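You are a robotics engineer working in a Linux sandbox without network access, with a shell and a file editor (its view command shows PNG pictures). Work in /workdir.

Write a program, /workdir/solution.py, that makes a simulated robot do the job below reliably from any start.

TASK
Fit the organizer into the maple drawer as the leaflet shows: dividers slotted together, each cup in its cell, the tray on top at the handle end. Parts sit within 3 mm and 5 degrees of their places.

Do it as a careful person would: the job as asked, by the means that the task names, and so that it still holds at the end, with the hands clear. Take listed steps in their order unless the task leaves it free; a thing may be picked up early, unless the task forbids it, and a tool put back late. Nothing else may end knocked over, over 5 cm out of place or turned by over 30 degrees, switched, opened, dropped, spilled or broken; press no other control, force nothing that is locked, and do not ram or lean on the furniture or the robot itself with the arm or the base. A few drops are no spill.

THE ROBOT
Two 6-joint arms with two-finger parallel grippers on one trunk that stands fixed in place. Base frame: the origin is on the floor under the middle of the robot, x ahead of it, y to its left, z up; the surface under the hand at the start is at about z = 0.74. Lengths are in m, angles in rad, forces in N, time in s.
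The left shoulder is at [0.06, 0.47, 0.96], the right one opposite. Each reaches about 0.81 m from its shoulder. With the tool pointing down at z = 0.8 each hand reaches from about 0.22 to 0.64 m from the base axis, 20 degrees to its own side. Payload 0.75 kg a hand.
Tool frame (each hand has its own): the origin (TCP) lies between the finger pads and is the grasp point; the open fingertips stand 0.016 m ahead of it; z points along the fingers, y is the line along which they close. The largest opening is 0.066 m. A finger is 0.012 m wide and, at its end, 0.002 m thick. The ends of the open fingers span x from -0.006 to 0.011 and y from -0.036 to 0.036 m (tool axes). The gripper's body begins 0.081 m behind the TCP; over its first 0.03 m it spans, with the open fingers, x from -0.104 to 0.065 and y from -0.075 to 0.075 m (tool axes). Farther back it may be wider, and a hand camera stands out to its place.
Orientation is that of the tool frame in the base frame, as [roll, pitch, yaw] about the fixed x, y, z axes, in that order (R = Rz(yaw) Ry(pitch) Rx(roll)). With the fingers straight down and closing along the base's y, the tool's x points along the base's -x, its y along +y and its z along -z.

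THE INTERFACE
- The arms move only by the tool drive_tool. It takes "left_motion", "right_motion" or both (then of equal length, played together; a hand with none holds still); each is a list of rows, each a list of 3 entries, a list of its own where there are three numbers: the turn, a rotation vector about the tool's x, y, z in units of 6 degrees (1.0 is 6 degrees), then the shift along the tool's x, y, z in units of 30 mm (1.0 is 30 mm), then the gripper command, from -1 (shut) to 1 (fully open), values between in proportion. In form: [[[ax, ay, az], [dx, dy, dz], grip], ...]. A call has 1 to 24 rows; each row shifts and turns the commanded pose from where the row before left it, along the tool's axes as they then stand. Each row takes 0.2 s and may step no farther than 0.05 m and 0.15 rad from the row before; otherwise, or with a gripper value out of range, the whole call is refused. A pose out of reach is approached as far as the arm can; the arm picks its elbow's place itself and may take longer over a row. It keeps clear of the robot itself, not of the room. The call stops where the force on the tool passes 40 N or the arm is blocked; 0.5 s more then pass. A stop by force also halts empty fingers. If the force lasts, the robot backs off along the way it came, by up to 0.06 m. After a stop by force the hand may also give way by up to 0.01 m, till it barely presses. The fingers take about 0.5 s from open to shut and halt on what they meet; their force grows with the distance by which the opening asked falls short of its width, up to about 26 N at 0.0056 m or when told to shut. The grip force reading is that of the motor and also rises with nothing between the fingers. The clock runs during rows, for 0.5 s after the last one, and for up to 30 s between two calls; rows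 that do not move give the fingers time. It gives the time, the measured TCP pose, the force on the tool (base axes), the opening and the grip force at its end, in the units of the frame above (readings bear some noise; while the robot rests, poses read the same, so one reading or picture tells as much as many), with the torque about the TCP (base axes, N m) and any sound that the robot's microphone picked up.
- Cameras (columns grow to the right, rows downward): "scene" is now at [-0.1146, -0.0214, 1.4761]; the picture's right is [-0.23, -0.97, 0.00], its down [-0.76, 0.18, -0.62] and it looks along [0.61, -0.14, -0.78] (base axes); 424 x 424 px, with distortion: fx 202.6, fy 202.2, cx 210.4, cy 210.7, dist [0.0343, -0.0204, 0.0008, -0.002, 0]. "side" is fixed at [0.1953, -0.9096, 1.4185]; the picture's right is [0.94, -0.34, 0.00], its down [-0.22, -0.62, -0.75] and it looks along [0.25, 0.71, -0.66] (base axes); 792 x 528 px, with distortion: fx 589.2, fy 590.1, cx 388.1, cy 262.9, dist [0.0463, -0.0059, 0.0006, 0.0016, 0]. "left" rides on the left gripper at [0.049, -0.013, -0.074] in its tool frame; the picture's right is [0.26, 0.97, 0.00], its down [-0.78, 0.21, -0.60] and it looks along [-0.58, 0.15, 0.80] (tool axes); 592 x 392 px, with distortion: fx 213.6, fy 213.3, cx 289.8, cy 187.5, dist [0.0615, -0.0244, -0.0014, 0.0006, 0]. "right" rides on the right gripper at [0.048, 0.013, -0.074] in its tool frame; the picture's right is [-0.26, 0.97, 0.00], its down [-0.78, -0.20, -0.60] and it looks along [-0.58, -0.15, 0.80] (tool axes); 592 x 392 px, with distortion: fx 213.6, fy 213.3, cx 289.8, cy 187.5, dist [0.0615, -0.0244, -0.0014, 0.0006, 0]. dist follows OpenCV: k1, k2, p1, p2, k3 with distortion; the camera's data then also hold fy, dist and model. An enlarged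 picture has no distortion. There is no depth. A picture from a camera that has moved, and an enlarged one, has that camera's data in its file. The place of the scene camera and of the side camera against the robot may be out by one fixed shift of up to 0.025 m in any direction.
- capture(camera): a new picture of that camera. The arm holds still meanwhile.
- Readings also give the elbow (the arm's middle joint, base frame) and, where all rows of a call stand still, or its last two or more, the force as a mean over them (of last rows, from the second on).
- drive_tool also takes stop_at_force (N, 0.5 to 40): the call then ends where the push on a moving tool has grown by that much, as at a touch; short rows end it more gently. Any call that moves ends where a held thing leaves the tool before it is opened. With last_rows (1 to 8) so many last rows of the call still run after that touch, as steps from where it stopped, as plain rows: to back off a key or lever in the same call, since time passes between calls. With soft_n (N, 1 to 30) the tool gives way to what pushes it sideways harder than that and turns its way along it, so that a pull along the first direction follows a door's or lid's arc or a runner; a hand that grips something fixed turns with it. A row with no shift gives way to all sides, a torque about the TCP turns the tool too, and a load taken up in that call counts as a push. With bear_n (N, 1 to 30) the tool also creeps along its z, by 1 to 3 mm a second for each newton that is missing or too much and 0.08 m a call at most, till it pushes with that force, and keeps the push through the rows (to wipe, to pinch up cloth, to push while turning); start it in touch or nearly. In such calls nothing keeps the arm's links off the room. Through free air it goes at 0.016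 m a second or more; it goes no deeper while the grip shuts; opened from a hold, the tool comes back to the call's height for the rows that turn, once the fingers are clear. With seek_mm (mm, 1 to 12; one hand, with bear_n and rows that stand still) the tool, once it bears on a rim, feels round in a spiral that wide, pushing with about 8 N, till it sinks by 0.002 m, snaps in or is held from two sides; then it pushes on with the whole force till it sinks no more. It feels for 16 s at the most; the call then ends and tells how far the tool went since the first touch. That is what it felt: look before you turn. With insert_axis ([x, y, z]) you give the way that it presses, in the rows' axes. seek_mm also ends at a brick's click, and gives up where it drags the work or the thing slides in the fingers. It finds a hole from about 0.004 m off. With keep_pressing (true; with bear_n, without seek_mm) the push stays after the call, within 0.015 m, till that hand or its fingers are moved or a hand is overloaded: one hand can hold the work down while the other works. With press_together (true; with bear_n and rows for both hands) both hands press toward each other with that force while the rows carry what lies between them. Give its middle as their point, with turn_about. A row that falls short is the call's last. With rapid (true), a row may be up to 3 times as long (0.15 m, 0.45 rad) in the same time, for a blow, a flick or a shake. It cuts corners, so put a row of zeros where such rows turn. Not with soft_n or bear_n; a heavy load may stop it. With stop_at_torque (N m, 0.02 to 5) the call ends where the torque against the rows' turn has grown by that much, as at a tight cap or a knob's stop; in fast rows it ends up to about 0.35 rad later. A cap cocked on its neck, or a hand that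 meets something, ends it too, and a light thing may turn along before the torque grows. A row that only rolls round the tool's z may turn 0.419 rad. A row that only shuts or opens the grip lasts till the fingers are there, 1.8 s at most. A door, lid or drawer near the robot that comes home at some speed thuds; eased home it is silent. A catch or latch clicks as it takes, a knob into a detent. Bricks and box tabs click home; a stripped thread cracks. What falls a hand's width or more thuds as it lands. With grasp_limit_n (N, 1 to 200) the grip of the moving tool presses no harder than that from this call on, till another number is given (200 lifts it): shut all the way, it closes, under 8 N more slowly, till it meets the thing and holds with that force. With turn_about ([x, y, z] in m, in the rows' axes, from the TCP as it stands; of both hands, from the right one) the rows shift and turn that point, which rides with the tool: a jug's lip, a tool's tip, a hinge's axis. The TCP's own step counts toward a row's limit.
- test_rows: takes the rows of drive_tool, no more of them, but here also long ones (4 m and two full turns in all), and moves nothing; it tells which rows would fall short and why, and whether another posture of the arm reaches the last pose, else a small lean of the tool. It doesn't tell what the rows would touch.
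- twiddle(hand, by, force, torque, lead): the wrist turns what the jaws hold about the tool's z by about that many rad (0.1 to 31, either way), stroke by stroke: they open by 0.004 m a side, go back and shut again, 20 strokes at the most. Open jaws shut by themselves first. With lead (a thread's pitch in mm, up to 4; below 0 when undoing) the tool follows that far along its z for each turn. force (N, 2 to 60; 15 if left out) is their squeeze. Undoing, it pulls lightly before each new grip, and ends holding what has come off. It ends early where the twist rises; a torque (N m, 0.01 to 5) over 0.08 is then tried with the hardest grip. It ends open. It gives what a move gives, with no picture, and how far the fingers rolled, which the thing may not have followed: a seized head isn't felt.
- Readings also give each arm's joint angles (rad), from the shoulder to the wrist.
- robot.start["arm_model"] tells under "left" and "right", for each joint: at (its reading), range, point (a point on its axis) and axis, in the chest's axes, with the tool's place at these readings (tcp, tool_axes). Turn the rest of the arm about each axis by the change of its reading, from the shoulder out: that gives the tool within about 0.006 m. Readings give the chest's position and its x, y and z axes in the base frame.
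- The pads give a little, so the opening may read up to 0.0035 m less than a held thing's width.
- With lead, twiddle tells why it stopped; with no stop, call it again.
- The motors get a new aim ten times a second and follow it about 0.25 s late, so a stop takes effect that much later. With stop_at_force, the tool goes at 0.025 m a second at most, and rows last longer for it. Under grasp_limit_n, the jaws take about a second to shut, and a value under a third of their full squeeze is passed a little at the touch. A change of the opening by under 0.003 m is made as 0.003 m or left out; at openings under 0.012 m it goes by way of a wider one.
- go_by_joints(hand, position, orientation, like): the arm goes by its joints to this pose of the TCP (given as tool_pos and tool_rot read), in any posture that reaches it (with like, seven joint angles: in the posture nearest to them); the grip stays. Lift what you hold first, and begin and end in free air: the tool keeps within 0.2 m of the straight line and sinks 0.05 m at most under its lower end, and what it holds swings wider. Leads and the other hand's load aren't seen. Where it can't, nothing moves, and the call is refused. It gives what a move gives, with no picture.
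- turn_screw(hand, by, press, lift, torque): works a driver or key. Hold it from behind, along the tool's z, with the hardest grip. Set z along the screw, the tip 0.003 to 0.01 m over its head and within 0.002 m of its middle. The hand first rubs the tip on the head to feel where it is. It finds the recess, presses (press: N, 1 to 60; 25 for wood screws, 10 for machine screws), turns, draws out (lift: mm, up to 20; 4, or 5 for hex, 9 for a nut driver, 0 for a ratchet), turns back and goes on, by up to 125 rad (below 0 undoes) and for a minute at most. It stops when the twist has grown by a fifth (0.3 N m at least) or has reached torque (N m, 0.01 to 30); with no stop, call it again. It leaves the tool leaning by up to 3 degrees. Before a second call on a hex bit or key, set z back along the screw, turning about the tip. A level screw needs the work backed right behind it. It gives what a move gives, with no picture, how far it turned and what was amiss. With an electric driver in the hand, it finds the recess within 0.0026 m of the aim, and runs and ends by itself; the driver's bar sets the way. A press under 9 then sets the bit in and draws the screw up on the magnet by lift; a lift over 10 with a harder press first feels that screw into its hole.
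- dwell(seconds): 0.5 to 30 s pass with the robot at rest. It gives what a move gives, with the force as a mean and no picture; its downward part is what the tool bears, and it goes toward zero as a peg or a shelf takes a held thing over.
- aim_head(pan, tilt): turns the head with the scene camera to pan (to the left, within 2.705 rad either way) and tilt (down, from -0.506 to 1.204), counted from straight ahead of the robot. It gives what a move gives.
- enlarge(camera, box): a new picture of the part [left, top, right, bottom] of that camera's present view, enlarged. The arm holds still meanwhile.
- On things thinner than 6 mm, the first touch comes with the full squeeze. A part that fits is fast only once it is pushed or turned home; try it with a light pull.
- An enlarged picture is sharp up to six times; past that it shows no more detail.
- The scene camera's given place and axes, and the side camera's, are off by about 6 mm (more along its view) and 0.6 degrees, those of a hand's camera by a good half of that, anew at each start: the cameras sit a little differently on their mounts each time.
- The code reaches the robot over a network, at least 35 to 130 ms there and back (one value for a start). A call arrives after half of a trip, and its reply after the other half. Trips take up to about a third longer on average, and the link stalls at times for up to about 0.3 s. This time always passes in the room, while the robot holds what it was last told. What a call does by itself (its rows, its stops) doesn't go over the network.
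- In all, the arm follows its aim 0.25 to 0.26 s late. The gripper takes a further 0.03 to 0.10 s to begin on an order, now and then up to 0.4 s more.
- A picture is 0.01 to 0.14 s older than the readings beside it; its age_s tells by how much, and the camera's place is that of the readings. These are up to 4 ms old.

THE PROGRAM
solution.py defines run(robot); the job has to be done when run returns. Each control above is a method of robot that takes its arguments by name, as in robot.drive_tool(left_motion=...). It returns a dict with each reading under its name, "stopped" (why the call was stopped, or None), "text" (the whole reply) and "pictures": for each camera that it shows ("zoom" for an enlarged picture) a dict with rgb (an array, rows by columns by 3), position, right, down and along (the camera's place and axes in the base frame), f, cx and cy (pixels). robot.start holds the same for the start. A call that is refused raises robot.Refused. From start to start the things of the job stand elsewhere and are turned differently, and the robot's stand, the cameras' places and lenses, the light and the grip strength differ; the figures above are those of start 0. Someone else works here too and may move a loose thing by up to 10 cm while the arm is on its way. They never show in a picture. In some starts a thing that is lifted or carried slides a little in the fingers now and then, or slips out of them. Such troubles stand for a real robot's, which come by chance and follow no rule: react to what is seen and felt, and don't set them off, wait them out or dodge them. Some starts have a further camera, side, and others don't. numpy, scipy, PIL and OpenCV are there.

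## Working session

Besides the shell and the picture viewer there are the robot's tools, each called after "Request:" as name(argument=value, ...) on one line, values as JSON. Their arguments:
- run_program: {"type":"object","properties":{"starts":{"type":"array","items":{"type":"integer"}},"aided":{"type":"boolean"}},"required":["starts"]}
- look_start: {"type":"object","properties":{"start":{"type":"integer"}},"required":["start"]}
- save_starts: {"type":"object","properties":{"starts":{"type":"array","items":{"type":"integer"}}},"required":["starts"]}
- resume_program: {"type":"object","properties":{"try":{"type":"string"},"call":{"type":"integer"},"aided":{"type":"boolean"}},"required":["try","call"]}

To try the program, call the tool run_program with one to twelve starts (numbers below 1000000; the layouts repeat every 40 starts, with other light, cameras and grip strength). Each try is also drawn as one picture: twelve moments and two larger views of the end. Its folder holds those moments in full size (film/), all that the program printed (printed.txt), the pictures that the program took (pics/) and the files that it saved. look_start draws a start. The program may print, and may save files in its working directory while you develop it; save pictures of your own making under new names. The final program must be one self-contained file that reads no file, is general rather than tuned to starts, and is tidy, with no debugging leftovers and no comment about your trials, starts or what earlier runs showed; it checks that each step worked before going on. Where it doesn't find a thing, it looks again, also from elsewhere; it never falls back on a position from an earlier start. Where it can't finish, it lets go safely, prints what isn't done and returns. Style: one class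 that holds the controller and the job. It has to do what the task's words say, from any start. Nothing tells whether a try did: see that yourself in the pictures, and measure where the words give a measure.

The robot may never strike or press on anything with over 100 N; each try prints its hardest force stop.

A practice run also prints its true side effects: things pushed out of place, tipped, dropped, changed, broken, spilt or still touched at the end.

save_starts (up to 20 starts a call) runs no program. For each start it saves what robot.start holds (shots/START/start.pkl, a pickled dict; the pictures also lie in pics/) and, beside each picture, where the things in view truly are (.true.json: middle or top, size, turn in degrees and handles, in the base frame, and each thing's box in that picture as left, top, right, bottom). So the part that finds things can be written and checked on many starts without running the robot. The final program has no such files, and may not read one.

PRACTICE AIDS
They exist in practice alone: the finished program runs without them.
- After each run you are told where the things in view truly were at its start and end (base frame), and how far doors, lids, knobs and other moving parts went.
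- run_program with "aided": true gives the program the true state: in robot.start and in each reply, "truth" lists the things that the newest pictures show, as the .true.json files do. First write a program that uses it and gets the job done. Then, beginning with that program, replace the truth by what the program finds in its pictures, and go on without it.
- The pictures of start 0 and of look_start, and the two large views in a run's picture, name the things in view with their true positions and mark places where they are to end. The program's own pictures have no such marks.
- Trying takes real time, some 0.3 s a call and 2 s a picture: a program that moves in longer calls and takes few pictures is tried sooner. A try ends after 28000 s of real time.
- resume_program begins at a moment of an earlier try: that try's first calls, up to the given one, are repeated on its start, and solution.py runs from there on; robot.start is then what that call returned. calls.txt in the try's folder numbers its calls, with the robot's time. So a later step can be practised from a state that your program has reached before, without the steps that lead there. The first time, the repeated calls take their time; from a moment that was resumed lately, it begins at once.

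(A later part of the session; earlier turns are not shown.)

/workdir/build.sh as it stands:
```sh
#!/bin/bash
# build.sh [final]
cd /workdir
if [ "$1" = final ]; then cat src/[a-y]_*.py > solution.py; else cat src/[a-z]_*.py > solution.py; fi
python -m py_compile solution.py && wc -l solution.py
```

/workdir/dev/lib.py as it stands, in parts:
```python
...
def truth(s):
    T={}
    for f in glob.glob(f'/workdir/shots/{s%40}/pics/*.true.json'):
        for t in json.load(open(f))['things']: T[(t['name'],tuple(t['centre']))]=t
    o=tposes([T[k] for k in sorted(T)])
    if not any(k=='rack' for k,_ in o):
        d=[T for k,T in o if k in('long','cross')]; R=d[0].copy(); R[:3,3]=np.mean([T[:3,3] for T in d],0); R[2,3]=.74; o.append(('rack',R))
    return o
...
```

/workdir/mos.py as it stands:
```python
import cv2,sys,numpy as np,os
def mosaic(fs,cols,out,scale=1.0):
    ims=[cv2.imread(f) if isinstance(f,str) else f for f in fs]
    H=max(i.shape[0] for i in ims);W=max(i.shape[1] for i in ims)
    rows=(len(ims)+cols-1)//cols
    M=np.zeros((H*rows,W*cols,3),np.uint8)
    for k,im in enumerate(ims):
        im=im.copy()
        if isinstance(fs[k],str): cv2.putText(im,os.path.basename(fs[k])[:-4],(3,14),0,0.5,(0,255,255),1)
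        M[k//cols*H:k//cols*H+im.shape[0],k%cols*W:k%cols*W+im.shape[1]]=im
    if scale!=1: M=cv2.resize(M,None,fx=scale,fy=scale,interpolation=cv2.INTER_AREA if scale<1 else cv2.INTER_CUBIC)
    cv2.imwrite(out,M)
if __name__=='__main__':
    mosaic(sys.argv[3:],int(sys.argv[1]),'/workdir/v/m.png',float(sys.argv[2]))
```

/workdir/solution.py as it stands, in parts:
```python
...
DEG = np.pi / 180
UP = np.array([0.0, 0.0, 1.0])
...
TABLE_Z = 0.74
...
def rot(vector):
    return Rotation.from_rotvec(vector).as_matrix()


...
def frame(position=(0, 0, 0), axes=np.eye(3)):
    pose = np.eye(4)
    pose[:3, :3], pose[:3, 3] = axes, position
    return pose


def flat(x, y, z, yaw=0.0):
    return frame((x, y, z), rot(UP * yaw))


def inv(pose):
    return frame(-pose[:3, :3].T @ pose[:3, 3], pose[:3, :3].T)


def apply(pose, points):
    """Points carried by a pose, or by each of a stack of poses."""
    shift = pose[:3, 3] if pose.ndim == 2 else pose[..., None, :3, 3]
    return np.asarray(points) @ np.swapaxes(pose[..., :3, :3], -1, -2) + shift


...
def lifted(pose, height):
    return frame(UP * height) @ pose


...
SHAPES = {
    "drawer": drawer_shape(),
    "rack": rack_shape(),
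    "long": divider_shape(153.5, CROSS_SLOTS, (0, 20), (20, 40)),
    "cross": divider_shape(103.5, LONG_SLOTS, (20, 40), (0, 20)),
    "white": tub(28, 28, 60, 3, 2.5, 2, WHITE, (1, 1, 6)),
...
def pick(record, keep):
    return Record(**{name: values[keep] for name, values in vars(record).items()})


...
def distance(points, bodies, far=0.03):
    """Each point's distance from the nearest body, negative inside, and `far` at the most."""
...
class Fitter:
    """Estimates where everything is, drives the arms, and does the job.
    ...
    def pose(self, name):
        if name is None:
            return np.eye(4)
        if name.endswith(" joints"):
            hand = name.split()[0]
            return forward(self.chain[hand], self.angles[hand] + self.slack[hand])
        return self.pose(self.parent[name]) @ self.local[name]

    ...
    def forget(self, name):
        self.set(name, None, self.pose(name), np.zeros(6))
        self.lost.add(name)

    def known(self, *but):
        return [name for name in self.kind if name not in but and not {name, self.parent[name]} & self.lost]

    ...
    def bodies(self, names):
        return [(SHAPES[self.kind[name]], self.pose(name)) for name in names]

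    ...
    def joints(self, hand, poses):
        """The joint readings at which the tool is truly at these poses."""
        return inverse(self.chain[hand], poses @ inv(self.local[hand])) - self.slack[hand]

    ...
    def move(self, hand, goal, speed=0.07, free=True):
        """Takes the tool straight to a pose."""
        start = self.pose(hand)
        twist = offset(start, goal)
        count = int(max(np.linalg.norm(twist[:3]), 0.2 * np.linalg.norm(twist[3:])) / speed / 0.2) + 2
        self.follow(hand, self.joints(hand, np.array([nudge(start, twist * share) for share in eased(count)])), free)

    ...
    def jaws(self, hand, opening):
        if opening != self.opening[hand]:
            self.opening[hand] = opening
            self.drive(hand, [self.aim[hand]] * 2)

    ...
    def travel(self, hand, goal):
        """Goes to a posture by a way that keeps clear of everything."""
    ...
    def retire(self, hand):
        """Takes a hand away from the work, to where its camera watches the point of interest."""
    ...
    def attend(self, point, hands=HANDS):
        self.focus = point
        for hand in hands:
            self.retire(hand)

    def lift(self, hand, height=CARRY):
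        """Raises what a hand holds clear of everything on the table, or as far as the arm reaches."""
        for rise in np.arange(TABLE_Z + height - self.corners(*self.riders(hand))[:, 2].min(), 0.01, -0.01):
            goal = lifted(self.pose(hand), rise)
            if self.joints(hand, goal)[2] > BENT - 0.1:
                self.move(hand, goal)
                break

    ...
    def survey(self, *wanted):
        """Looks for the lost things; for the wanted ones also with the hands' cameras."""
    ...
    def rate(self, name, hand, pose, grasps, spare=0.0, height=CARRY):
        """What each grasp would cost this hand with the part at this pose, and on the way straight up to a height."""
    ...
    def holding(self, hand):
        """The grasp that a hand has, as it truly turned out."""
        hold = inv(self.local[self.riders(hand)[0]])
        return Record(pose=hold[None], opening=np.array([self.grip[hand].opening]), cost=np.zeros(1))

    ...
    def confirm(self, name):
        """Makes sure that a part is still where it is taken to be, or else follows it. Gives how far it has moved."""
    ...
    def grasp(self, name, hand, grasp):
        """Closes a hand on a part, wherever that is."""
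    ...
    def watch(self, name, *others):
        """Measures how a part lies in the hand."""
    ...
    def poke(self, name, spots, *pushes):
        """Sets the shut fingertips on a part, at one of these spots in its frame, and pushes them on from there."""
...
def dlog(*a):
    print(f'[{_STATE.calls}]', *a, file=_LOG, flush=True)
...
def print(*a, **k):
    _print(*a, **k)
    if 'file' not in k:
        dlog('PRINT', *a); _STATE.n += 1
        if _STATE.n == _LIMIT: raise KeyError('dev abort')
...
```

```bash
cd /workdir; for s in 17 0 11 5 33; do echo == $s; cut -c1-190 runs/033_start$s/dev.txt | grep -v ' mv \|jaws\|travel' | sed -n '/STAGE/,/PUT/p'; done
```

```text
== 17
[60] STAGE [ 0.69 -0.31  0.74] [-0.08 -1.    0.  ]
[60] POKE ['blue cup'] t=126.3
[71] FORGET ['blue cup'] t=157.2
[71] INSTALL ['blue cup'] t=157.2
[74] LOCATE ['blue cup'] t=157.2
[78]   look 1.9s slr bc:94/88/96 = 0.92 [113, 113, 112, 115] inn [ 0.69 -0.39  0.74]  
[81]   look 0.6s slr bc:96/84/97 = 0.92 [113, 112] inn [ 0.1 -0.2 -0.1 -0.  -0.  -0. ]  
[81] PLAN blue cup 1.0s cost 1.5 right tip [  0. -26.  44.] z [ 0.5   0.   -0.87] w 3 z 0.008
[81] GRASP ['blue cup', 'right'] t=160.5
[86]   look 0.7s slr bc:93/87/94 = 0.91 [93, 101] inn [-0.8  1.8  1.9 -0.1  0.  -0.1]  
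[90]   look 0.4s slr bc:88/90/95 = 0.90 [96, 96] inn [ 0.2  0.2  0.   0.1 -0.   0.1]  
[95]   look 1.0s slr bc:73/69/85 = 0.76 [72, 76] inn [ 0.1 -0.1  0.  -0.  -0.   0.1]  
[100]   look 0.8s slr bc:87/71/87 = 0.81 [80, 78] inn [-0.2 -1.7  0.2 -2.  -0.1  0. ]  
[100] PLAN blue cup 0.0s cost 0.1 right tip [  1. -26.  44.] z [ 0.51  0.03 -0.86] w 0 z 0.008
[100] PUT ['blue cup'] t=181.5
== 0
[59] STAGE [ 0.59 -0.43  0.74] [-0.74  0.67 -0.  ]
[59] POKE ['blue cup'] t=119.7
[72] FORGET ['blue cup'] t=150.7
[72] INSTALL ['blue cup'] t=150.7
[75] LOCATE ['blue cup'] t=150.7
[79]   look 1.0s slr bc:90/0/86 = 0.86 [89, -29, 89] inn [ 0.55 -0.39  0.74]  
[82]   look 0.4s slr bc:90/0/86 = 0.86 [89, 89] inn [ 0.2 -0.  -0.  -0.  -0.   0. ]  
[82] PLAN blue cup 0.4s cost 0.6 right tip [  0. -26.  44.] z [ 0.17  0.   -0.98] w 3 z 0.008
[82] GRASP ['blue cup', 'right'] t=153.6
[88]   look 1.0s slr bc:90/0/86 = 0.86 [67, 76] inn [-1.8  2.9  1.4  0.8  0.5 -0. ]  
[93]   look 0.7s slr bc:82/0/76 = 0.78 [70, 73] inn [-0.   0.1  0.1 -0.1 -0.2  0.1]  
[99]   look 1.2s slr bc:89/0/69 = 0.77 [60, 65] inn [-0.   0.4  0.1  0.   0.   0.1]  
[106]   look 1.3s slr bc:93/88/89 = 0.89 [106, 106] inn [ 0.5 -2.1  0.3 -1.8 -0.5  0.7]  
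[106] PLAN blue cup 0.0s cost 0.0 right tip [ -0. -25.  43.] z [ 0.17  0.03 -0.99] w 0 z 0.008
[106] PUT ['blue cup'] t=181.6
== 11
[62] STAGE [ 0.68 -0.39  0.74] [1.   0.06 0.  ]
[62] POKE ['blue cup'] t=128.4
[73] FORGET ['blue cup'] t=161.9
[73] INSTALL ['blue cup'] t=161.9
[76] LOCATE ['blue cup'] t=161.9
[79]   look 2.5s slr bc:87/93/99 = 0.92 [106, 107, -27, 105, -32] inn [ 0.72 -0.39  0.74]  
[82]   look 0.3s slr bc:90/96/100 = 0.94 [104, 102] inn [0.1 0.1 0.1 0.  0.  0. ]  
[82] PLAN blue cup 0.4s cost 1.2 right tip [ 0.  0. 44.] z [ 0.5   0.   -0.87] w 55 z 0.008
[82] GRASP ['blue cup', 'right'] t=161.9
[86]   look 1.5s slr bc:80/79/100 = 0.86 [85, 100] inn [-1.2  1.6  1.3  0.   0.1 -0. ]  
[91]   look 0.7s slr bc:79/89/98 = 0.87 [99, 100] inn [ 0.3 -0.1  0.1  0.  -0.1 -0.1]  
[95]   look 0.8s slr bc:78/57/90 = 0.77 [72, 72] inn [-0.1  0.1  0.1 -0.1  0.   0.2]  
[100]   look 1.0s slr bc:78/84/85 = 0.81 [66, 65] inn [-0.4 -0.  -0.1 -0.2  0.2  0.3]  
[100] PLAN blue cup 0.0s cost 0.1 right tip [ 0. -0. 45.] z [ 0.5   0.   -0.87] w 0 z 0.008
[100] PUT ['blue cup'] t=184.1
== 5
[55] STAGE [ 0.58 -0.35  0.74] [-0.13  0.99 -0.  ]
[55] POKE ['blue cup'] t=116.8
[66] FORGET ['blue cup'] t=147.7
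[66] INSTALL ['blue cup'] t=147.7
[69] LOCATE ['blue cup'] t=147.7
[73]   look 2.5s slr bc:85/92/82 = 0.86 [125, 125, 125, 128, -44] inn [ 0.58 -0.31  0.74]  
[76]   look 0.4s slr bc:89/92/84 = 0.87 [126, 127] inn [ 0.1  0.  -0.   0.  -0.  -0. ]  
[76] PLAN blue cup 16.7s cost 8.0 right tip [ 0. -8. 25.] z [ 0.    0.77 -0.64] w 54 > tip [ 0. 26. 44.] z [ 0.34  0.   -0.94] w 3 at [ 0.35 -0.1   0.91]
[76] GRASP ['blue cup', 'right'] t=151.1
[81]   look 0.7s slr bc:89/98/89 = 0.91 [136, 134] inn [-0.2 -0.   0.1  0.1 -0.   0. ]  
[85]   look 0.4s slr bc:88/94/89 = 0.89 [132, 132] inn [-0.1  0.1  0.1  0.1 -0.  -0. ]  
[89]   look 0.8s slr bc:86/98/86 = 0.89 [114, 113] inn [-0.   0.   0.1  0.   0.  -0. ]  
[94]   look 0.7s slr bc:94/77/95 = 0.87 [108, 108] inn [ 0.7  0.1 -0.5 -0.1  0.   0. ]  
[94] PLAN blue cup 0.4s cost 7.2 right tip [-1. -6. 23.] z [ 0.    0.77 -0.64] w 0 > tip [ 0. 26. 44.] z [ 0.34  0.   -0.94] w 3 at [ 0.35 -0.1   0.91]
[94] HAND_OVER ['blue cup'] t=187.4
[99]   look 0.8s slr bc:93/91/98 = 0.93 [144, 144] inn [-0.1 -0.  -0.4 -0.2  0.2  0.2]  
[99] GRASP ['blue cup', 'left'] t=195.3
[105]   look 1.4s slr bc:93/81/97 = 0.89 [140, 137] inn [-0.2 -0.  -0.   0.   0.2  0.3]  
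[109]   look 1.4s slr bc:86/83/93 = 0.86 [127, 123] inn [ 0.1  0.1  0.   0.1 -0.1 -0.1]  
[114]   look 0.7s slr bc:72/81/84 = 0.79 [105, 105] inn [ 0.   0.2  0.1  0.4 -0.1  0. ]  
[122]   look 1.1s slr bc:93/84/93 = 0.88 [97, 98] inn [-0.1  1.4  0.   1.6  0.4 -0.3]  
[122] PLAN blue cup 0.0s cost 0.1 left tip [-1. 26. 43.] z [ 0.34 -0.02 -0.94] w 0 z 0.008
[122] PUT ['blue cup'] t=225.4
== 33
[62] STAGE [ 0.68 -0.41  0.75] [ 0.99 -0.16 -0.  ]
[62] POKE ['blue cup'] t=137.8
[74] FORGET ['blue cup'] t=171.0
[74] INSTALL ['blue cup'] t=171.0
[77] LOCATE ['blue cup'] t=171.0
[80]   look 1.5s slr bc:93/88/93 = 0.90 [94, 92, 94] inn [ 0.73 -0.42  0.74]  
[83]   look 0.4s slr bc:93/84/92 = 0.89 [94, 94] inn [-0.1  0.3  0.   0.   0.   0.1]  
[83] PLAN blue cup 0.4s cost 1.3 right tip [-26.  -8.  44.] z [ 0.   -0.5  -0.87] w 3 z 0.008
[83] GRASP ['blue cup', 'right'] t=171.0
[89]   look 0.8s slr bc:77/75/97 = 0.83 [86, 86] inn [-0.2 -0.2 -0.5  0.1 -0.2 -0.1]  
[94]   look 0.7s slr bc:72/97/89 = 0.84 [69, 78] inn [ 0.6 -0.1 -0.3  0.3 -0.8 -0.3]  
[98]   look 0.5s slr bc:43/87/77 = 0.70 [55, 59] inn [ 0.2  0.1 -0.3  0.2 -0.   0. ]  
[103]   look 0.8s slr bc:73/91/93 = 0.85 [57, 55] inn [-0.7 -3.1 -0.1 -1.7  1.8 -0.3]  
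[103] PLAN blue cup 0.0s cost 0.1 right tip [-27.  -9.  43.] z [ 0.03 -0.49 -0.87] w 0 z 0.008
[103] PUT ['blue cup'] t=196.5
```

```bash
cd /workdir; cat > dev/tip.py <<'E'

_old_prepare = Fitter.prepare
def _stage(self):
    n = 'blue cup'; h = 'right'
    self.survey(n); self.attend(self.pose(n)[:3, 3]); self.confirm(n)
    p = self.pose(n)[:3, 3].copy(); sh = self.chain[h].points[1]
    rng = np.random.default_rng(int(abs(self.lens['scene']['f']) * 1000))
    r = np.linalg.norm((p - sh)[:2]); out = (p - sh) * [1, 1, 0] / r
    keep = self.keep_out[2][0].low[0, 0]
    if r > 0.6 and p[1] < -0.37:
        self.keep_out[2][0].low[0, 0] = 0.9
        for goal in (0.775, 0.768, 0.76, 0.75):
            spot = apply(inv(self.pose(n)), p - 0.052 * out + 0.052 * UP)
            dlog('STAGE far', p, goal)
            try: self.poke(n, [spot], (goal - r + 0.018) * out); break
            except RuntimeError as e: dlog('stage failed', e)
        self.keep_out[2][0].low[0, 0] = keep
    else:
        g = self.grasps['blue']; c = self.rate(n, h, self.pose(n), g) + g.cost + 5 * (g.width < .02)
        self.grasp(n, h, pick(g, c.argmin())); self.lift(h); self.watch(n)
        for k in range(3000):
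            if k % 150 == 0: yaw = rng.uniform(0, 2 * np.pi)
            rr, a = rng.uniform(0.5, 0.73), rng.uniform(-0.15, 0.5)
            T = flat(sh[0] + rr * np.cos(a), sh[1] + rr * np.sin(a), TABLE_Z + 0.045 + rng.uniform(0, 0.05), yaw) @ frame(axes=rot([rng.uniform(65, 100) * DEG, 0, 0])) @ flat(0, 0, -0.03, rng.integers(4) * np.pi / 2)
            if distance(apply(T, SHAPES['blue'].points[::8]) * [1, 1, 0] + [0, 0, .75], self.bodies(self.known(n)) + self.keep_out[2:]).min() < 0.015: continue
            hold = self.holding(h); hold.opening[:] = 0.066
            if self.rate(n, h, T, hold, -0.004)[0] < 9:
                dlog('STAGE lying', T[:3, 3], T[:3, 2], k)
                self.travel(h, self.joints(h, lifted(T, 0.06) @ inv(self.local[n]))); self.move(h, T @ inv(self.local[n]))
                self.forget(n); self.jaws(h, 0.066); self.retire(h)
                break
    self.forget(n)
def _prepare(self):
    _old_prepare(self)
    _stage(self)
Fitter.prepare = _prepare
Fitter.unlocked = lambda self: ['blue cup']
E
./build.sh; cat dev/tip.py >> solution.py; python -m py_compile solution.py; tail -2 solution.py
python - <<'E'
import sys; sys.path.insert(0,'/workdir/dev')
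from lib import *
for s in range(40):
    t=dict(truth(s)); p=t['blue'][:3,3]; r=np.hypot(p[0]-.06,p[1]+.47)
    if r>.58: print(s,p,round(r,3),round(np.degrees(np.arctan2(t['blue'][1,0],t['blue'][0,0]))%90),t['drawer'][:2,3])
E
```

```text
1855 solution.py
Fitter.prepare = _prepare
Fitter.unlocked = lambda self: ['blue cup']
2 [ 0.697 -0.342  0.745] 0.65 12 [ 0.553 -0.052]
7 [ 0.64  -0.362  0.746] 0.59 79 [ 0.517 -0.039]
11 [ 0.672 -0.39   0.746] 0.617 3 [ 0.596 -0.123]
16 [ 0.644 -0.362  0.746] 0.594 13 [ 0.489 -0.14 ]
17 [ 0.689 -0.309  0.744] 0.649 86 [ 0.555 -0.098]
21 [ 0.747 -0.351  0.744] 0.697 75 [ 0.575 -0.088]
31 [ 0.658 -0.336  0.746] 0.613 7 [ 0.468 -0.037]
32 [ 0.703 -0.362  0.746] 0.652 84 [ 0.539 -0.102]
33 [ 0.69  -0.407  0.746] 0.633 81 [ 0.581 -0.088]
38 [ 0.639 -0.332  0.745] 0.595 59 [ 0.583 -0.076]
```

```bash
cd /workdir; sed -i 's/p\[1\] < -0.37/p[1] < -0.345/' dev/tip.py; ./build.sh; cat dev/tip.py >> solution.py; python -m py_compile solution.py; grep -c "STAGE" solution.py
```

```text
1855 solution.py
2
```

Request:
run_program(starts=[21,11,33,17,0,5,1,3,7,8,16,24], aided=true)

```text
start 21: the program ran to its end; ended at 295 s after 176 calls; force stops 0; side effects: none; picture: runs/034_start21/film.png
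truly, at the start (base frame, m): maple drawer case middle [0.576, -0.061, 0.79], turned -93.0 degrees; long divider middle [0.575, 0.352, 0.766], turned -3.0 degrees; cross divider middle [0.57, 0.268, 0.766], turned -3.0 degrees; long divider middle [0.573, 0.31, 0.766], turned -3.0 degrees; cross divider middle [0.568, 0.226, 0.766], turned -3.0 degrees; blue organizer cup middle [0.747, -0.351, 0.774], turned -105.0 degrees; white organizer cup middle [0.511, -0.331, 0.776], turned -102.0 degrees; sliding top tray middle [0.585, -0.465, 0.757], turned -101.0 degrees
truly, at the end (base frame, m): maple drawer case middle [0.576, -0.061, 0.79], turned -93.0 degrees; long divider middle [0.575, 0.352, 0.766], turned -3.0 degrees; cross divider middle [0.57, 0.268, 0.766], turned -3.0 degrees; long divider middle [0.573, 0.31, 0.766], turned -3.0 degrees; cross divider middle [0.568, 0.226, 0.766], turned -3.0 degrees; blue organizer cup middle [0.845, -0.384, 0.77], turned -84.0 degrees; white organizer cup middle [0.511, -0.331, 0.776], turned -102.0 degrees; sliding top tray middle [0.585, -0.465, 0.757], turned -101.0 degrees; divider board middle [0.571, 0.289, 0.75], turned -93.0 degrees; cup board middle [0.595, -0.419, 0.743], turned -101.0 degrees
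blue cup: no way to carry it
blue cup: no way to carry it
blue cup: no way to carry it
blue cup: no way to carry it
blue cup: no way to carry it
blue cup: no way to carry it
blue cup: no way to carry it
blue cup: no way to carry it
Not done: blue cup
real 585 cpu 84 calls 176 sim 260.2

start 11: the program ran to its end; ended at 320 s after 177 calls; force stops 0; side effects: none; picture: runs/034_start11/film.png
truly, at the start (base frame, m): maple drawer case middle [0.598, -0.096, 0.79], turned -94.0 degrees; long divider middle [0.526, 0.298, 0.766], turned -4.0 degrees; cross divider middle [0.521, 0.214, 0.766], turned -4.0 degrees; long divider middle [0.523, 0.256, 0.766], turned -4.0 degrees; cross divider middle [0.518, 0.172, 0.766], turned -4.0 degrees; blue organizer cup middle [0.672, -0.39, 0.776], turned -87.0 degrees; white organizer cup middle [0.4, -0.335, 0.773], turned -95.0 degrees; sliding top tray middle [0.62, -0.482, 0.757], turned 90.0 degrees; divider board middle [0.522, 0.235, 0.75], turned -94.0 degrees
truly, at the end (base frame, m): maple drawer case middle [0.598, -0.096, 0.79], turned -94.0 degrees; long divider middle [0.526, 0.298, 0.766], turned -4.0 degrees; cross divider middle [0.521, 0.214, 0.766], turned -4.0 degrees; long divider middle [0.523, 0.256, 0.766], turned -4.0 degrees; cross divider middle [0.518, 0.172, 0.766], turned -4.0 degrees; blue organizer cup middle [0.525, -0.171, 0.778], turned 86.0 degrees; white organizer cup middle [0.4, -0.335, 0.773], turned -95.0 degrees; sliding top tray middle [0.62, -0.482, 0.757], turned 90.0 degrees; divider board middle [0.522, 0.235, 0.75], turned -94.0 degrees; cup board middle [0.573, -0.425, 0.743], turned -93.0 degrees
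Every part is in its place.
real 625 cpu 82 calls 177 sim 314.7

start 33: the program ran to its end; ended at 272 s after 146 calls; force stops 0; side effects: none; picture: runs/034_start33/film.png
truly, at the start (base frame, m): maple drawer case middle [0.577, -0.061, 0.79], turned -82.0 degrees; long divider middle [0.564, 0.346, 0.766], turned 9.0 degrees; cross divider middle [0.578, 0.263, 0.766], turned 9.0 degrees; long divider middle [0.571, 0.305, 0.766], turned 9.0 degrees; cross divider middle [0.584, 0.222, 0.766], turned 9.0 degrees; blue organizer cup middle [0.69, -0.407, 0.776], turned -99.0 degrees; white organizer cup middle [0.531, -0.363, 0.776], turned 100.0 degrees; sliding top tray middle [0.522, -0.48, 0.757], turned -105.0 degrees; divider board middle [0.574, 0.284, 0.75], turned -81.0 degrees
truly, at the end (base frame, m): maple drawer case middle [0.577, -0.061, 0.79], turned -82.0 degrees; long divider middle [0.564, 0.346, 0.766], turned 9.0 degrees; cross divider middle [0.578, 0.263, 0.766], turned 9.0 degrees; long divider middle [0.571, 0.305, 0.766], turned 9.0 degrees; cross divider middle [0.584, 0.222, 0.766], turned 9.0 degrees; blue organizer cup middle [0.518, -0.149, 0.778], turned 8.0 degrees; white organizer cup middle [0.531, -0.363, 0.776], turned 100.0 degrees; sliding top tray middle [0.522, -0.48, 0.757], turned -105.0 degrees; cup board middle [0.534, -0.435, 0.743], turned -105.0 degrees; divider board middle [0.574, 0.284, 0.75], turned -81.0 degrees
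Every part is in its place.
real 574 cpu 79 calls 146 sim 267.2

start 17: the program ran to its end; ended at 451 s after 285 calls; force stops 0; side effects: none; picture: runs/034_start17/film.png
truly, at the start (base frame, m): maple drawer case middle [0.555, -0.071, 0.79], turned -90.0 degrees; long divider middle [0.562, 0.347, 0.766], turned -8.0 degrees; cross divider middle [0.55, 0.264, 0.766], turned -8.0 degrees; long divider middle [0.556, 0.306, 0.766], turned -8.0 degrees; cross divider middle [0.544, 0.222, 0.766], turned -8.0 degrees; blue organizer cup middle [0.689, -0.309, 0.774], turned 176.0 degrees; white organizer cup middle [0.467, -0.327, 0.776], turned -94.0 degrees; sliding top tray middle [0.522, -0.479, 0.757], turned -103.0 degrees; divider board middle [0.553, 0.285, 0.75], turned -98.0 degrees
truly, at the end (base frame, m): maple drawer case middle [0.555, -0.071, 0.79], turned -90.0 degrees; long divider middle [0.562, 0.347, 0.766], turned -8.0 degrees; cross divider middle [0.55, 0.264, 0.766], turned -8.0 degrees; long divider middle [0.556, 0.306, 0.766], turned -8.0 degrees; cross divider middle [0.544, 0.222, 0.766], turned -8.0 degrees; blue organizer cup middle [0.486, -0.15, 0.778], turned 90.0 degrees; white organizer cup middle [0.467, -0.327, 0.776], turned -94.0 degrees; sliding top tray middle [0.522, -0.479, 0.757], turned -103.0 degrees; cup board middle [0.529, -0.407, 0.743], turned -88.0 degrees; divider board middle [0.553, 0.285, 0.75], turned -98.0 degrees
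blue cup: it has moved
blue cup: the blue cup isn't where it was
Every part is in its place.
real 829 cpu 112 calls 285 sim 446.7

start 0: the program ran to its end; ended at 302 s after 180 calls; force stops 0; side effects: none; picture: runs/034_start0/film.png
truly, at the start (base frame, m): maple drawer case middle [0.449, -0.177, 0.79], turned 90.0 degrees; long divider middle [0.455, 0.249, 0.766], turned 19.0 degrees; cross divider middle [0.483, 0.17, 0.766], turned 19.0 degrees; long divider middle [0.469, 0.21, 0.766], turned 19.0 degrees; cross divider middle [0.496, 0.131, 0.766], turned 19.0 degrees; blue organizer cup middle [0.581, -0.431, 0.776], turned -43.0 degrees; white organizer cup middle [0.344, -0.465, 0.776], turned 14.0 degrees; sliding top tray middle [0.469, -0.547, 0.757], turned -86.0 degrees; divider board middle [0.476, 0.19, 0.75], turned -71.0 degrees; cup board middle [0.466, -0.5, 0.743], turned -86.0 degrees
truly, at the end (base frame, m): maple drawer case middle [0.449, -0.177, 0.79], turned 90.0 degrees; long divider middle [0.455, 0.249, 0.766], turned 19.0 degrees; cross divider middle [0.483, 0.17, 0.766], turned 19.0 degrees; long divider middle [0.469, 0.21, 0.766], turned 19.0 degrees; cross divider middle [0.496, 0.131, 0.766], turned 19.0 degrees; blue organizer cup middle [0.518, -0.096, 0.778], turned 0.0 degrees; white organizer cup middle [0.344, -0.465, 0.776], turned 14.0 degrees; sliding top tray middle [0.469, -0.547, 0.757], turned -86.0 degrees; cup board middle [0.466, -0.5, 0.743], turned -86.0 degrees; divider board middle [0.476, 0.19, 0.75], turned -71.0 degrees
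Every part is in its place.
real 636 cpu 90 calls 180 sim 296.5

start 5: the program ran to its end; ended at 307 s after 163 calls; force stops 0; side effects: none; picture: runs/034_start5/film.png
truly, at the start (base frame, m): maple drawer case middle [0.475, -0.022, 0.79], turned 90.0 degrees; long divider middle [0.421, 0.4, 0.766], turned 6.0 degrees; cross divider middle [0.43, 0.316, 0.766], turned 6.0 degrees; long divider middle [0.425, 0.358, 0.766], turned 6.0 degrees; cross divider middle [0.434, 0.275, 0.766], turned 6.0 degrees; blue organizer cup middle [0.584, -0.349, 0.776], turned 97.0 degrees; white organizer cup middle [0.407, -0.284, 0.776], turned 124.0 degrees; sliding top tray middle [0.521, -0.434, 0.757], turned -104.0 degrees; divider board middle [0.427, 0.337, 0.75], turned -84.0 degrees
truly, at the end (base frame, m): maple drawer case middle [0.475, -0.022, 0.79], turned 90.0 degrees; long divider middle [0.421, 0.4, 0.766], turned 6.0 degrees; cross divider middle [0.43, 0.316, 0.766], turned 6.0 degrees; long divider middle [0.425, 0.358, 0.766], turned 6.0 degrees; cross divider middle [0.434, 0.275, 0.766], turned 6.0 degrees; blue organizer cup middle [0.543, 0.058, 0.778], turned 90.0 degrees; white organizer cup middle [0.407, -0.284, 0.776], turned 124.0 degrees; sliding top tray middle [0.521, -0.434, 0.757], turned -104.0 degrees; divider board middle [0.427, 0.337, 0.75], turned -84.0 degrees; cup board middle [0.532, -0.388, 0.743], turned -104.0 degrees
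drawer: the blue cup isn't where it was
Every part is in its place.
real 698 cpu 137 calls 163 sim 302.1

start 1: the program ran to its end; ended at 235 s after 131 calls; force stops 0; side effects: none; picture: runs/034_start1/film.png
truly, at the start (base frame, m): maple drawer case middle [0.407, -0.165, 0.79], turned -89.0 degrees; long divider middle [0.446, 0.22, 0.766], turned -1.0 degrees; cross divider middle [0.444, 0.136, 0.766], turned -1.0 degrees; long divider middle [0.445, 0.178, 0.766], turned -1.0 degrees; cross divider middle [0.443, 0.094, 0.766], turned -1.0 degrees; blue organizer cup middle [0.581, -0.422, 0.776], turned 55.0 degrees; white organizer cup middle [0.45, -0.414, 0.775], turned 108.0 degrees; sliding top tray middle [0.564, -0.546, 0.757], turned -85.0 degrees; divider board middle [0.444, 0.157, 0.75], turned -91.0 degrees
truly, at the end (base frame, m): maple drawer case middle [0.407, -0.165, 0.79], turned -89.0 degrees; long divider middle [0.446, 0.22, 0.766], turned -1.0 degrees; cross divider middle [0.444, 0.136, 0.766], turned -1.0 degrees; long divider middle [0.445, 0.178, 0.766], turned -1.0 degrees; cross divider middle [0.443, 0.094, 0.766], turned -1.0 degrees; blue organizer cup middle [0.34, -0.247, 0.778], turned -90.0 degrees; white organizer cup middle [0.45, -0.414, 0.775], turned 108.0 degrees; sliding top tray middle [0.564, -0.546, 0.757], turned -85.0 degrees; divider board middle [0.444, 0.157, 0.75], turned -91.0 degrees; cup board middle [0.559, -0.499, 0.743], turned -85.0 degrees
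drawer: it has moved
Every part is in its place.
real 536 cpu 80 calls 131 sim 230.5

start 3: the program ran to its end; ended at 257 s after 155 calls; force stops 0; side effects: none; picture: runs/034_start3/film.png
truly, at the start (base frame, m): maple drawer case middle [0.528, -0.115, 0.79], turned -95.0 degrees; long divider middle [0.519, 0.296, 0.766], turned 9.0 degrees; cross divider middle [0.532, 0.213, 0.766], turned 9.0 degrees; long divider middle [0.526, 0.255, 0.766], turned 9.0 degrees; cross divider middle [0.539, 0.172, 0.766], turned 9.0 degrees; blue organizer cup middle [0.604, -0.386, 0.776], turned -29.0 degrees; white organizer cup middle [0.439, -0.42, 0.776], turned -41.0 degrees; sliding top tray middle [0.496, -0.546, 0.756], turned 92.0 degrees; divider board middle [0.529, 0.234, 0.75], turned -81.0 degrees; cup board middle [0.527, -0.456, 0.743], turned -92.0 degrees
truly, at the end (base frame, m): maple drawer case middle [0.528, -0.115, 0.79], turned -95.0 degrees; long divider middle [0.519, 0.296, 0.766], turned 9.0 degrees; cross divider middle [0.532, 0.213, 0.766], turned 9.0 degrees; long divider middle [0.526, 0.255, 0.766], turned 9.0 degrees; cross divider middle [0.539, 0.172, 0.766], turned 9.0 degrees; blue organizer cup middle [0.453, -0.186, 0.778], turned 85.0 degrees; white organizer cup middle [0.439, -0.42, 0.776], turned -41.0 degrees; sliding top tray middle [0.496, -0.546, 0.756], turned 92.0 degrees; cup board middle [0.527, -0.456, 0.743], turned -92.0 degrees; divider board middle [0.529, 0.234, 0.75], turned -81.0 degrees
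Every part is in its place.
real 582 cpu 80 calls 155 sim 252.0

start 7: the program ran to its end; ended at 832 s after 550 calls; force stops 0; side effects: none; picture: runs/034_start7/film.png
truly, at the start (base frame, m): maple drawer case middle [0.525, -0.065, 0.79], turned 107.0 degrees; long divider middle [0.557, 0.348, 0.766], turned -9.0 degrees; cross divider middle [0.545, 0.264, 0.766], turned -9.0 degrees; long divider middle [0.551, 0.306, 0.766], turned -9.0 degrees; cross divider middle [0.538, 0.223, 0.766], turned -9.0 degrees; blue organizer cup middle [0.64, -0.362, 0.776], turned 169.0 degrees; white organizer cup middle [0.461, -0.34, 0.776], turned 64.0 degrees; sliding top tray middle [0.493, -0.487, 0.756], turned -99.0 degrees; divider board middle [0.548, 0.285, 0.75], turned -99.0 degrees
truly, at the end (base frame, m): maple drawer case middle [0.525, -0.065, 0.79], turned 107.0 degrees; long divider middle [0.557, 0.348, 0.766], turned -9.0 degrees; cross divider middle [0.545, 0.264, 0.766], turned -9.0 degrees; long divider middle [0.551, 0.306, 0.766], turned -9.0 degrees; cross divider middle [0.538, 0.223, 0.766], turned -9.0 degrees; blue organizer cup middle [0.57, 0.033, 0.778], turned 15.0 degrees; white organizer cup middle [0.461, -0.34, 0.776], turned 64.0 degrees; sliding top tray middle [0.493, -0.487, 0.756], turned -99.0 degrees; divider board middle [0.548, 0.285, 0.75], turned -99.0 degrees; cup board middle [0.592, -0.415, 0.743], turned -101.0 degrees
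blue cup: the blue cup isn't where it was
blue cup: the fingers didn't close on it
blue cup: it has moved
blue cup: the fingers didn't close on it
blue cup: the fingers didn't close on it
Every part is in its place.
real 1616 cpu 248 calls 550 sim 825.6

start 8: the program ran to its end; ended at 728 s after 476 calls; force stops 0; side effects: none; picture: runs/034_start8/film.png
truly, at the start (base frame, m): maple drawer case middle [0.481, -0.024, 0.79], turned -87.0 degrees; long divider middle [0.502, 0.365, 0.766], turned -2.0 degrees; cross divider middle [0.499, 0.281, 0.766], turned -2.0 degrees; long divider middle [0.501, 0.323, 0.766], turned -2.0 degrees; cross divider middle [0.497, 0.239, 0.766], turned -2.0 degrees; blue organizer cup middle [0.574, -0.27, 0.776], turned 102.0 degrees; white organizer cup middle [0.377, -0.307, 0.776], turned 110.0 degrees; sliding top tray middle [0.461, -0.444, 0.757], turned -111.0 degrees; cup board middle [0.483, -0.358, 0.743], turned -84.0 degrees; divider board middle [0.5, 0.302, 0.75], turned -92.0 degrees
truly, at the end (base frame, m): maple drawer case middle [0.481, -0.024, 0.79], turned -87.0 degrees; long divider middle [0.502, 0.365, 0.766], turned -2.0 degrees; cross divider middle [0.499, 0.281, 0.766], turned -2.0 degrees; long divider middle [0.501, 0.323, 0.766], turned -2.0 degrees; cross divider middle [0.497, 0.239, 0.766], turned -2.0 degrees; blue organizer cup middle [0.547, -0.351, 0.776], turned -94.0 degrees; white organizer cup middle [0.377, -0.307, 0.776], turned 110.0 degrees; sliding top tray middle [0.46, -0.443, 0.757], turned -111.0 degrees; divider board middle [0.5, 0.302, 0.75], turned -92.0 degrees; cup board middle [0.484, -0.358, 0.743], turned -84.0 degrees
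Not done: blue cup
real 1202 cpu 126 calls 476 sim 728.4

start 16: the program ran to its end; ended at 303 s after 180 calls; force stops 0; side effects: none; picture: runs/034_start16/film.png
truly, at the start (base frame, m): maple drawer case middle [0.489, -0.113, 0.79], turned -91.0 degrees; long divider middle [0.532, 0.272, 0.766], turned 2.0 degrees; cross divider middle [0.535, 0.188, 0.766], turned 2.0 degrees; long divider middle [0.534, 0.23, 0.766], turned 2.0 degrees; cross divider middle [0.537, 0.146, 0.766], turned 2.0 degrees; blue organizer cup middle [0.644, -0.362, 0.776], turned 103.0 degrees; white organizer cup middle [0.427, -0.403, 0.775], turned 120.0 degrees; sliding top tray middle [0.547, -0.533, 0.757], turned -99.0 degrees; divider board middle [0.535, 0.209, 0.75], turned -88.0 degrees; cup board middle [0.594, -0.451, 0.743], turned -82.0 degrees
truly, at the end (base frame, m): maple drawer case middle [0.489, -0.113, 0.79], turned -91.0 degrees; long divider middle [0.532, 0.272, 0.766], turned 2.0 degrees; cross divider middle [0.535, 0.188, 0.766], turned 2.0 degrees; long divider middle [0.534, 0.23, 0.766], turned 2.0 degrees; cross divider middle [0.537, 0.146, 0.766], turned 2.0 degrees; blue organizer cup middle [0.419, -0.192, 0.778], turned -91.0 degrees; white organizer cup middle [0.427, -0.403, 0.775], turned 120.0 degrees; sliding top tray middle [0.547, -0.533, 0.757], turned -99.0 degrees; divider board middle [0.535, 0.209, 0.75], turned -88.0 degrees; cup board middle [0.594, -0.451, 0.743], turned -82.0 degrees
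Every part is in its place.
real 655 cpu 94 calls 180 sim 298.2

start 24: the program ran to its end; ended at 1245 s after 828 calls; force stops 0; side effects: none; picture: runs/034_start24/film.png
truly, at the start (base frame, m): maple drawer case middle [0.487, 0.035, 0.79], turned -82.0 degrees; long divider middle [0.511, 0.417, 0.766], turned 1.0 degrees; cross divider middle [0.513, 0.333, 0.766], turned 1.0 degrees; long divider middle [0.512, 0.375, 0.766], turned 1.0 degrees; cross divider middle [0.514, 0.291, 0.766], turned 1.0 degrees; blue organizer cup middle [0.566, -0.247, 0.776], turned -25.0 degrees; white organizer cup middle [0.415, -0.288, 0.776], turned 84.0 degrees; sliding top tray middle [0.452, -0.393, 0.757], turned 80.0 degrees; cup board middle [0.448, -0.31, 0.743], turned -85.0 degrees; divider board middle [0.513, 0.354, 0.75], turned -89.0 degrees
truly, at the end (base frame, m): maple drawer case middle [0.487, 0.035, 0.79], turned -82.0 degrees; long divider middle [0.511, 0.417, 0.766], turned 1.0 degrees; cross divider middle [0.513, 0.333, 0.766], turned 1.0 degrees; long divider middle [0.512, 0.375, 0.766], turned 1.0 degrees; cross divider middle [0.514, 0.291, 0.766], turned 1.0 degrees; blue organizer cup middle [0.63, -0.277, 0.771], turned 167.0 degrees; white organizer cup middle [0.415, -0.288, 0.776], turned 84.0 degrees; sliding top tray middle [0.452, -0.393, 0.757], turned 80.0 degrees; divider board middle [0.513, 0.354, 0.75], turned -89.0 degrees; cup board middle [0.448, -0.31, 0.743], turned -85.0 degrees
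blue cup: no sight of the blue cup
blue cup: no sight of the blue cup
blue cup: no sight of the blue cup
blue cup: no sight of the blue cup
blue cup: no sight of the blue cup
blue cup: no sight of the blue cup
blue cup: no sight of the blue cup
blue cup: no sight of the blue cup
Not done: blue cup
real 2242 cpu 480 calls 828 sim 1244.9
```

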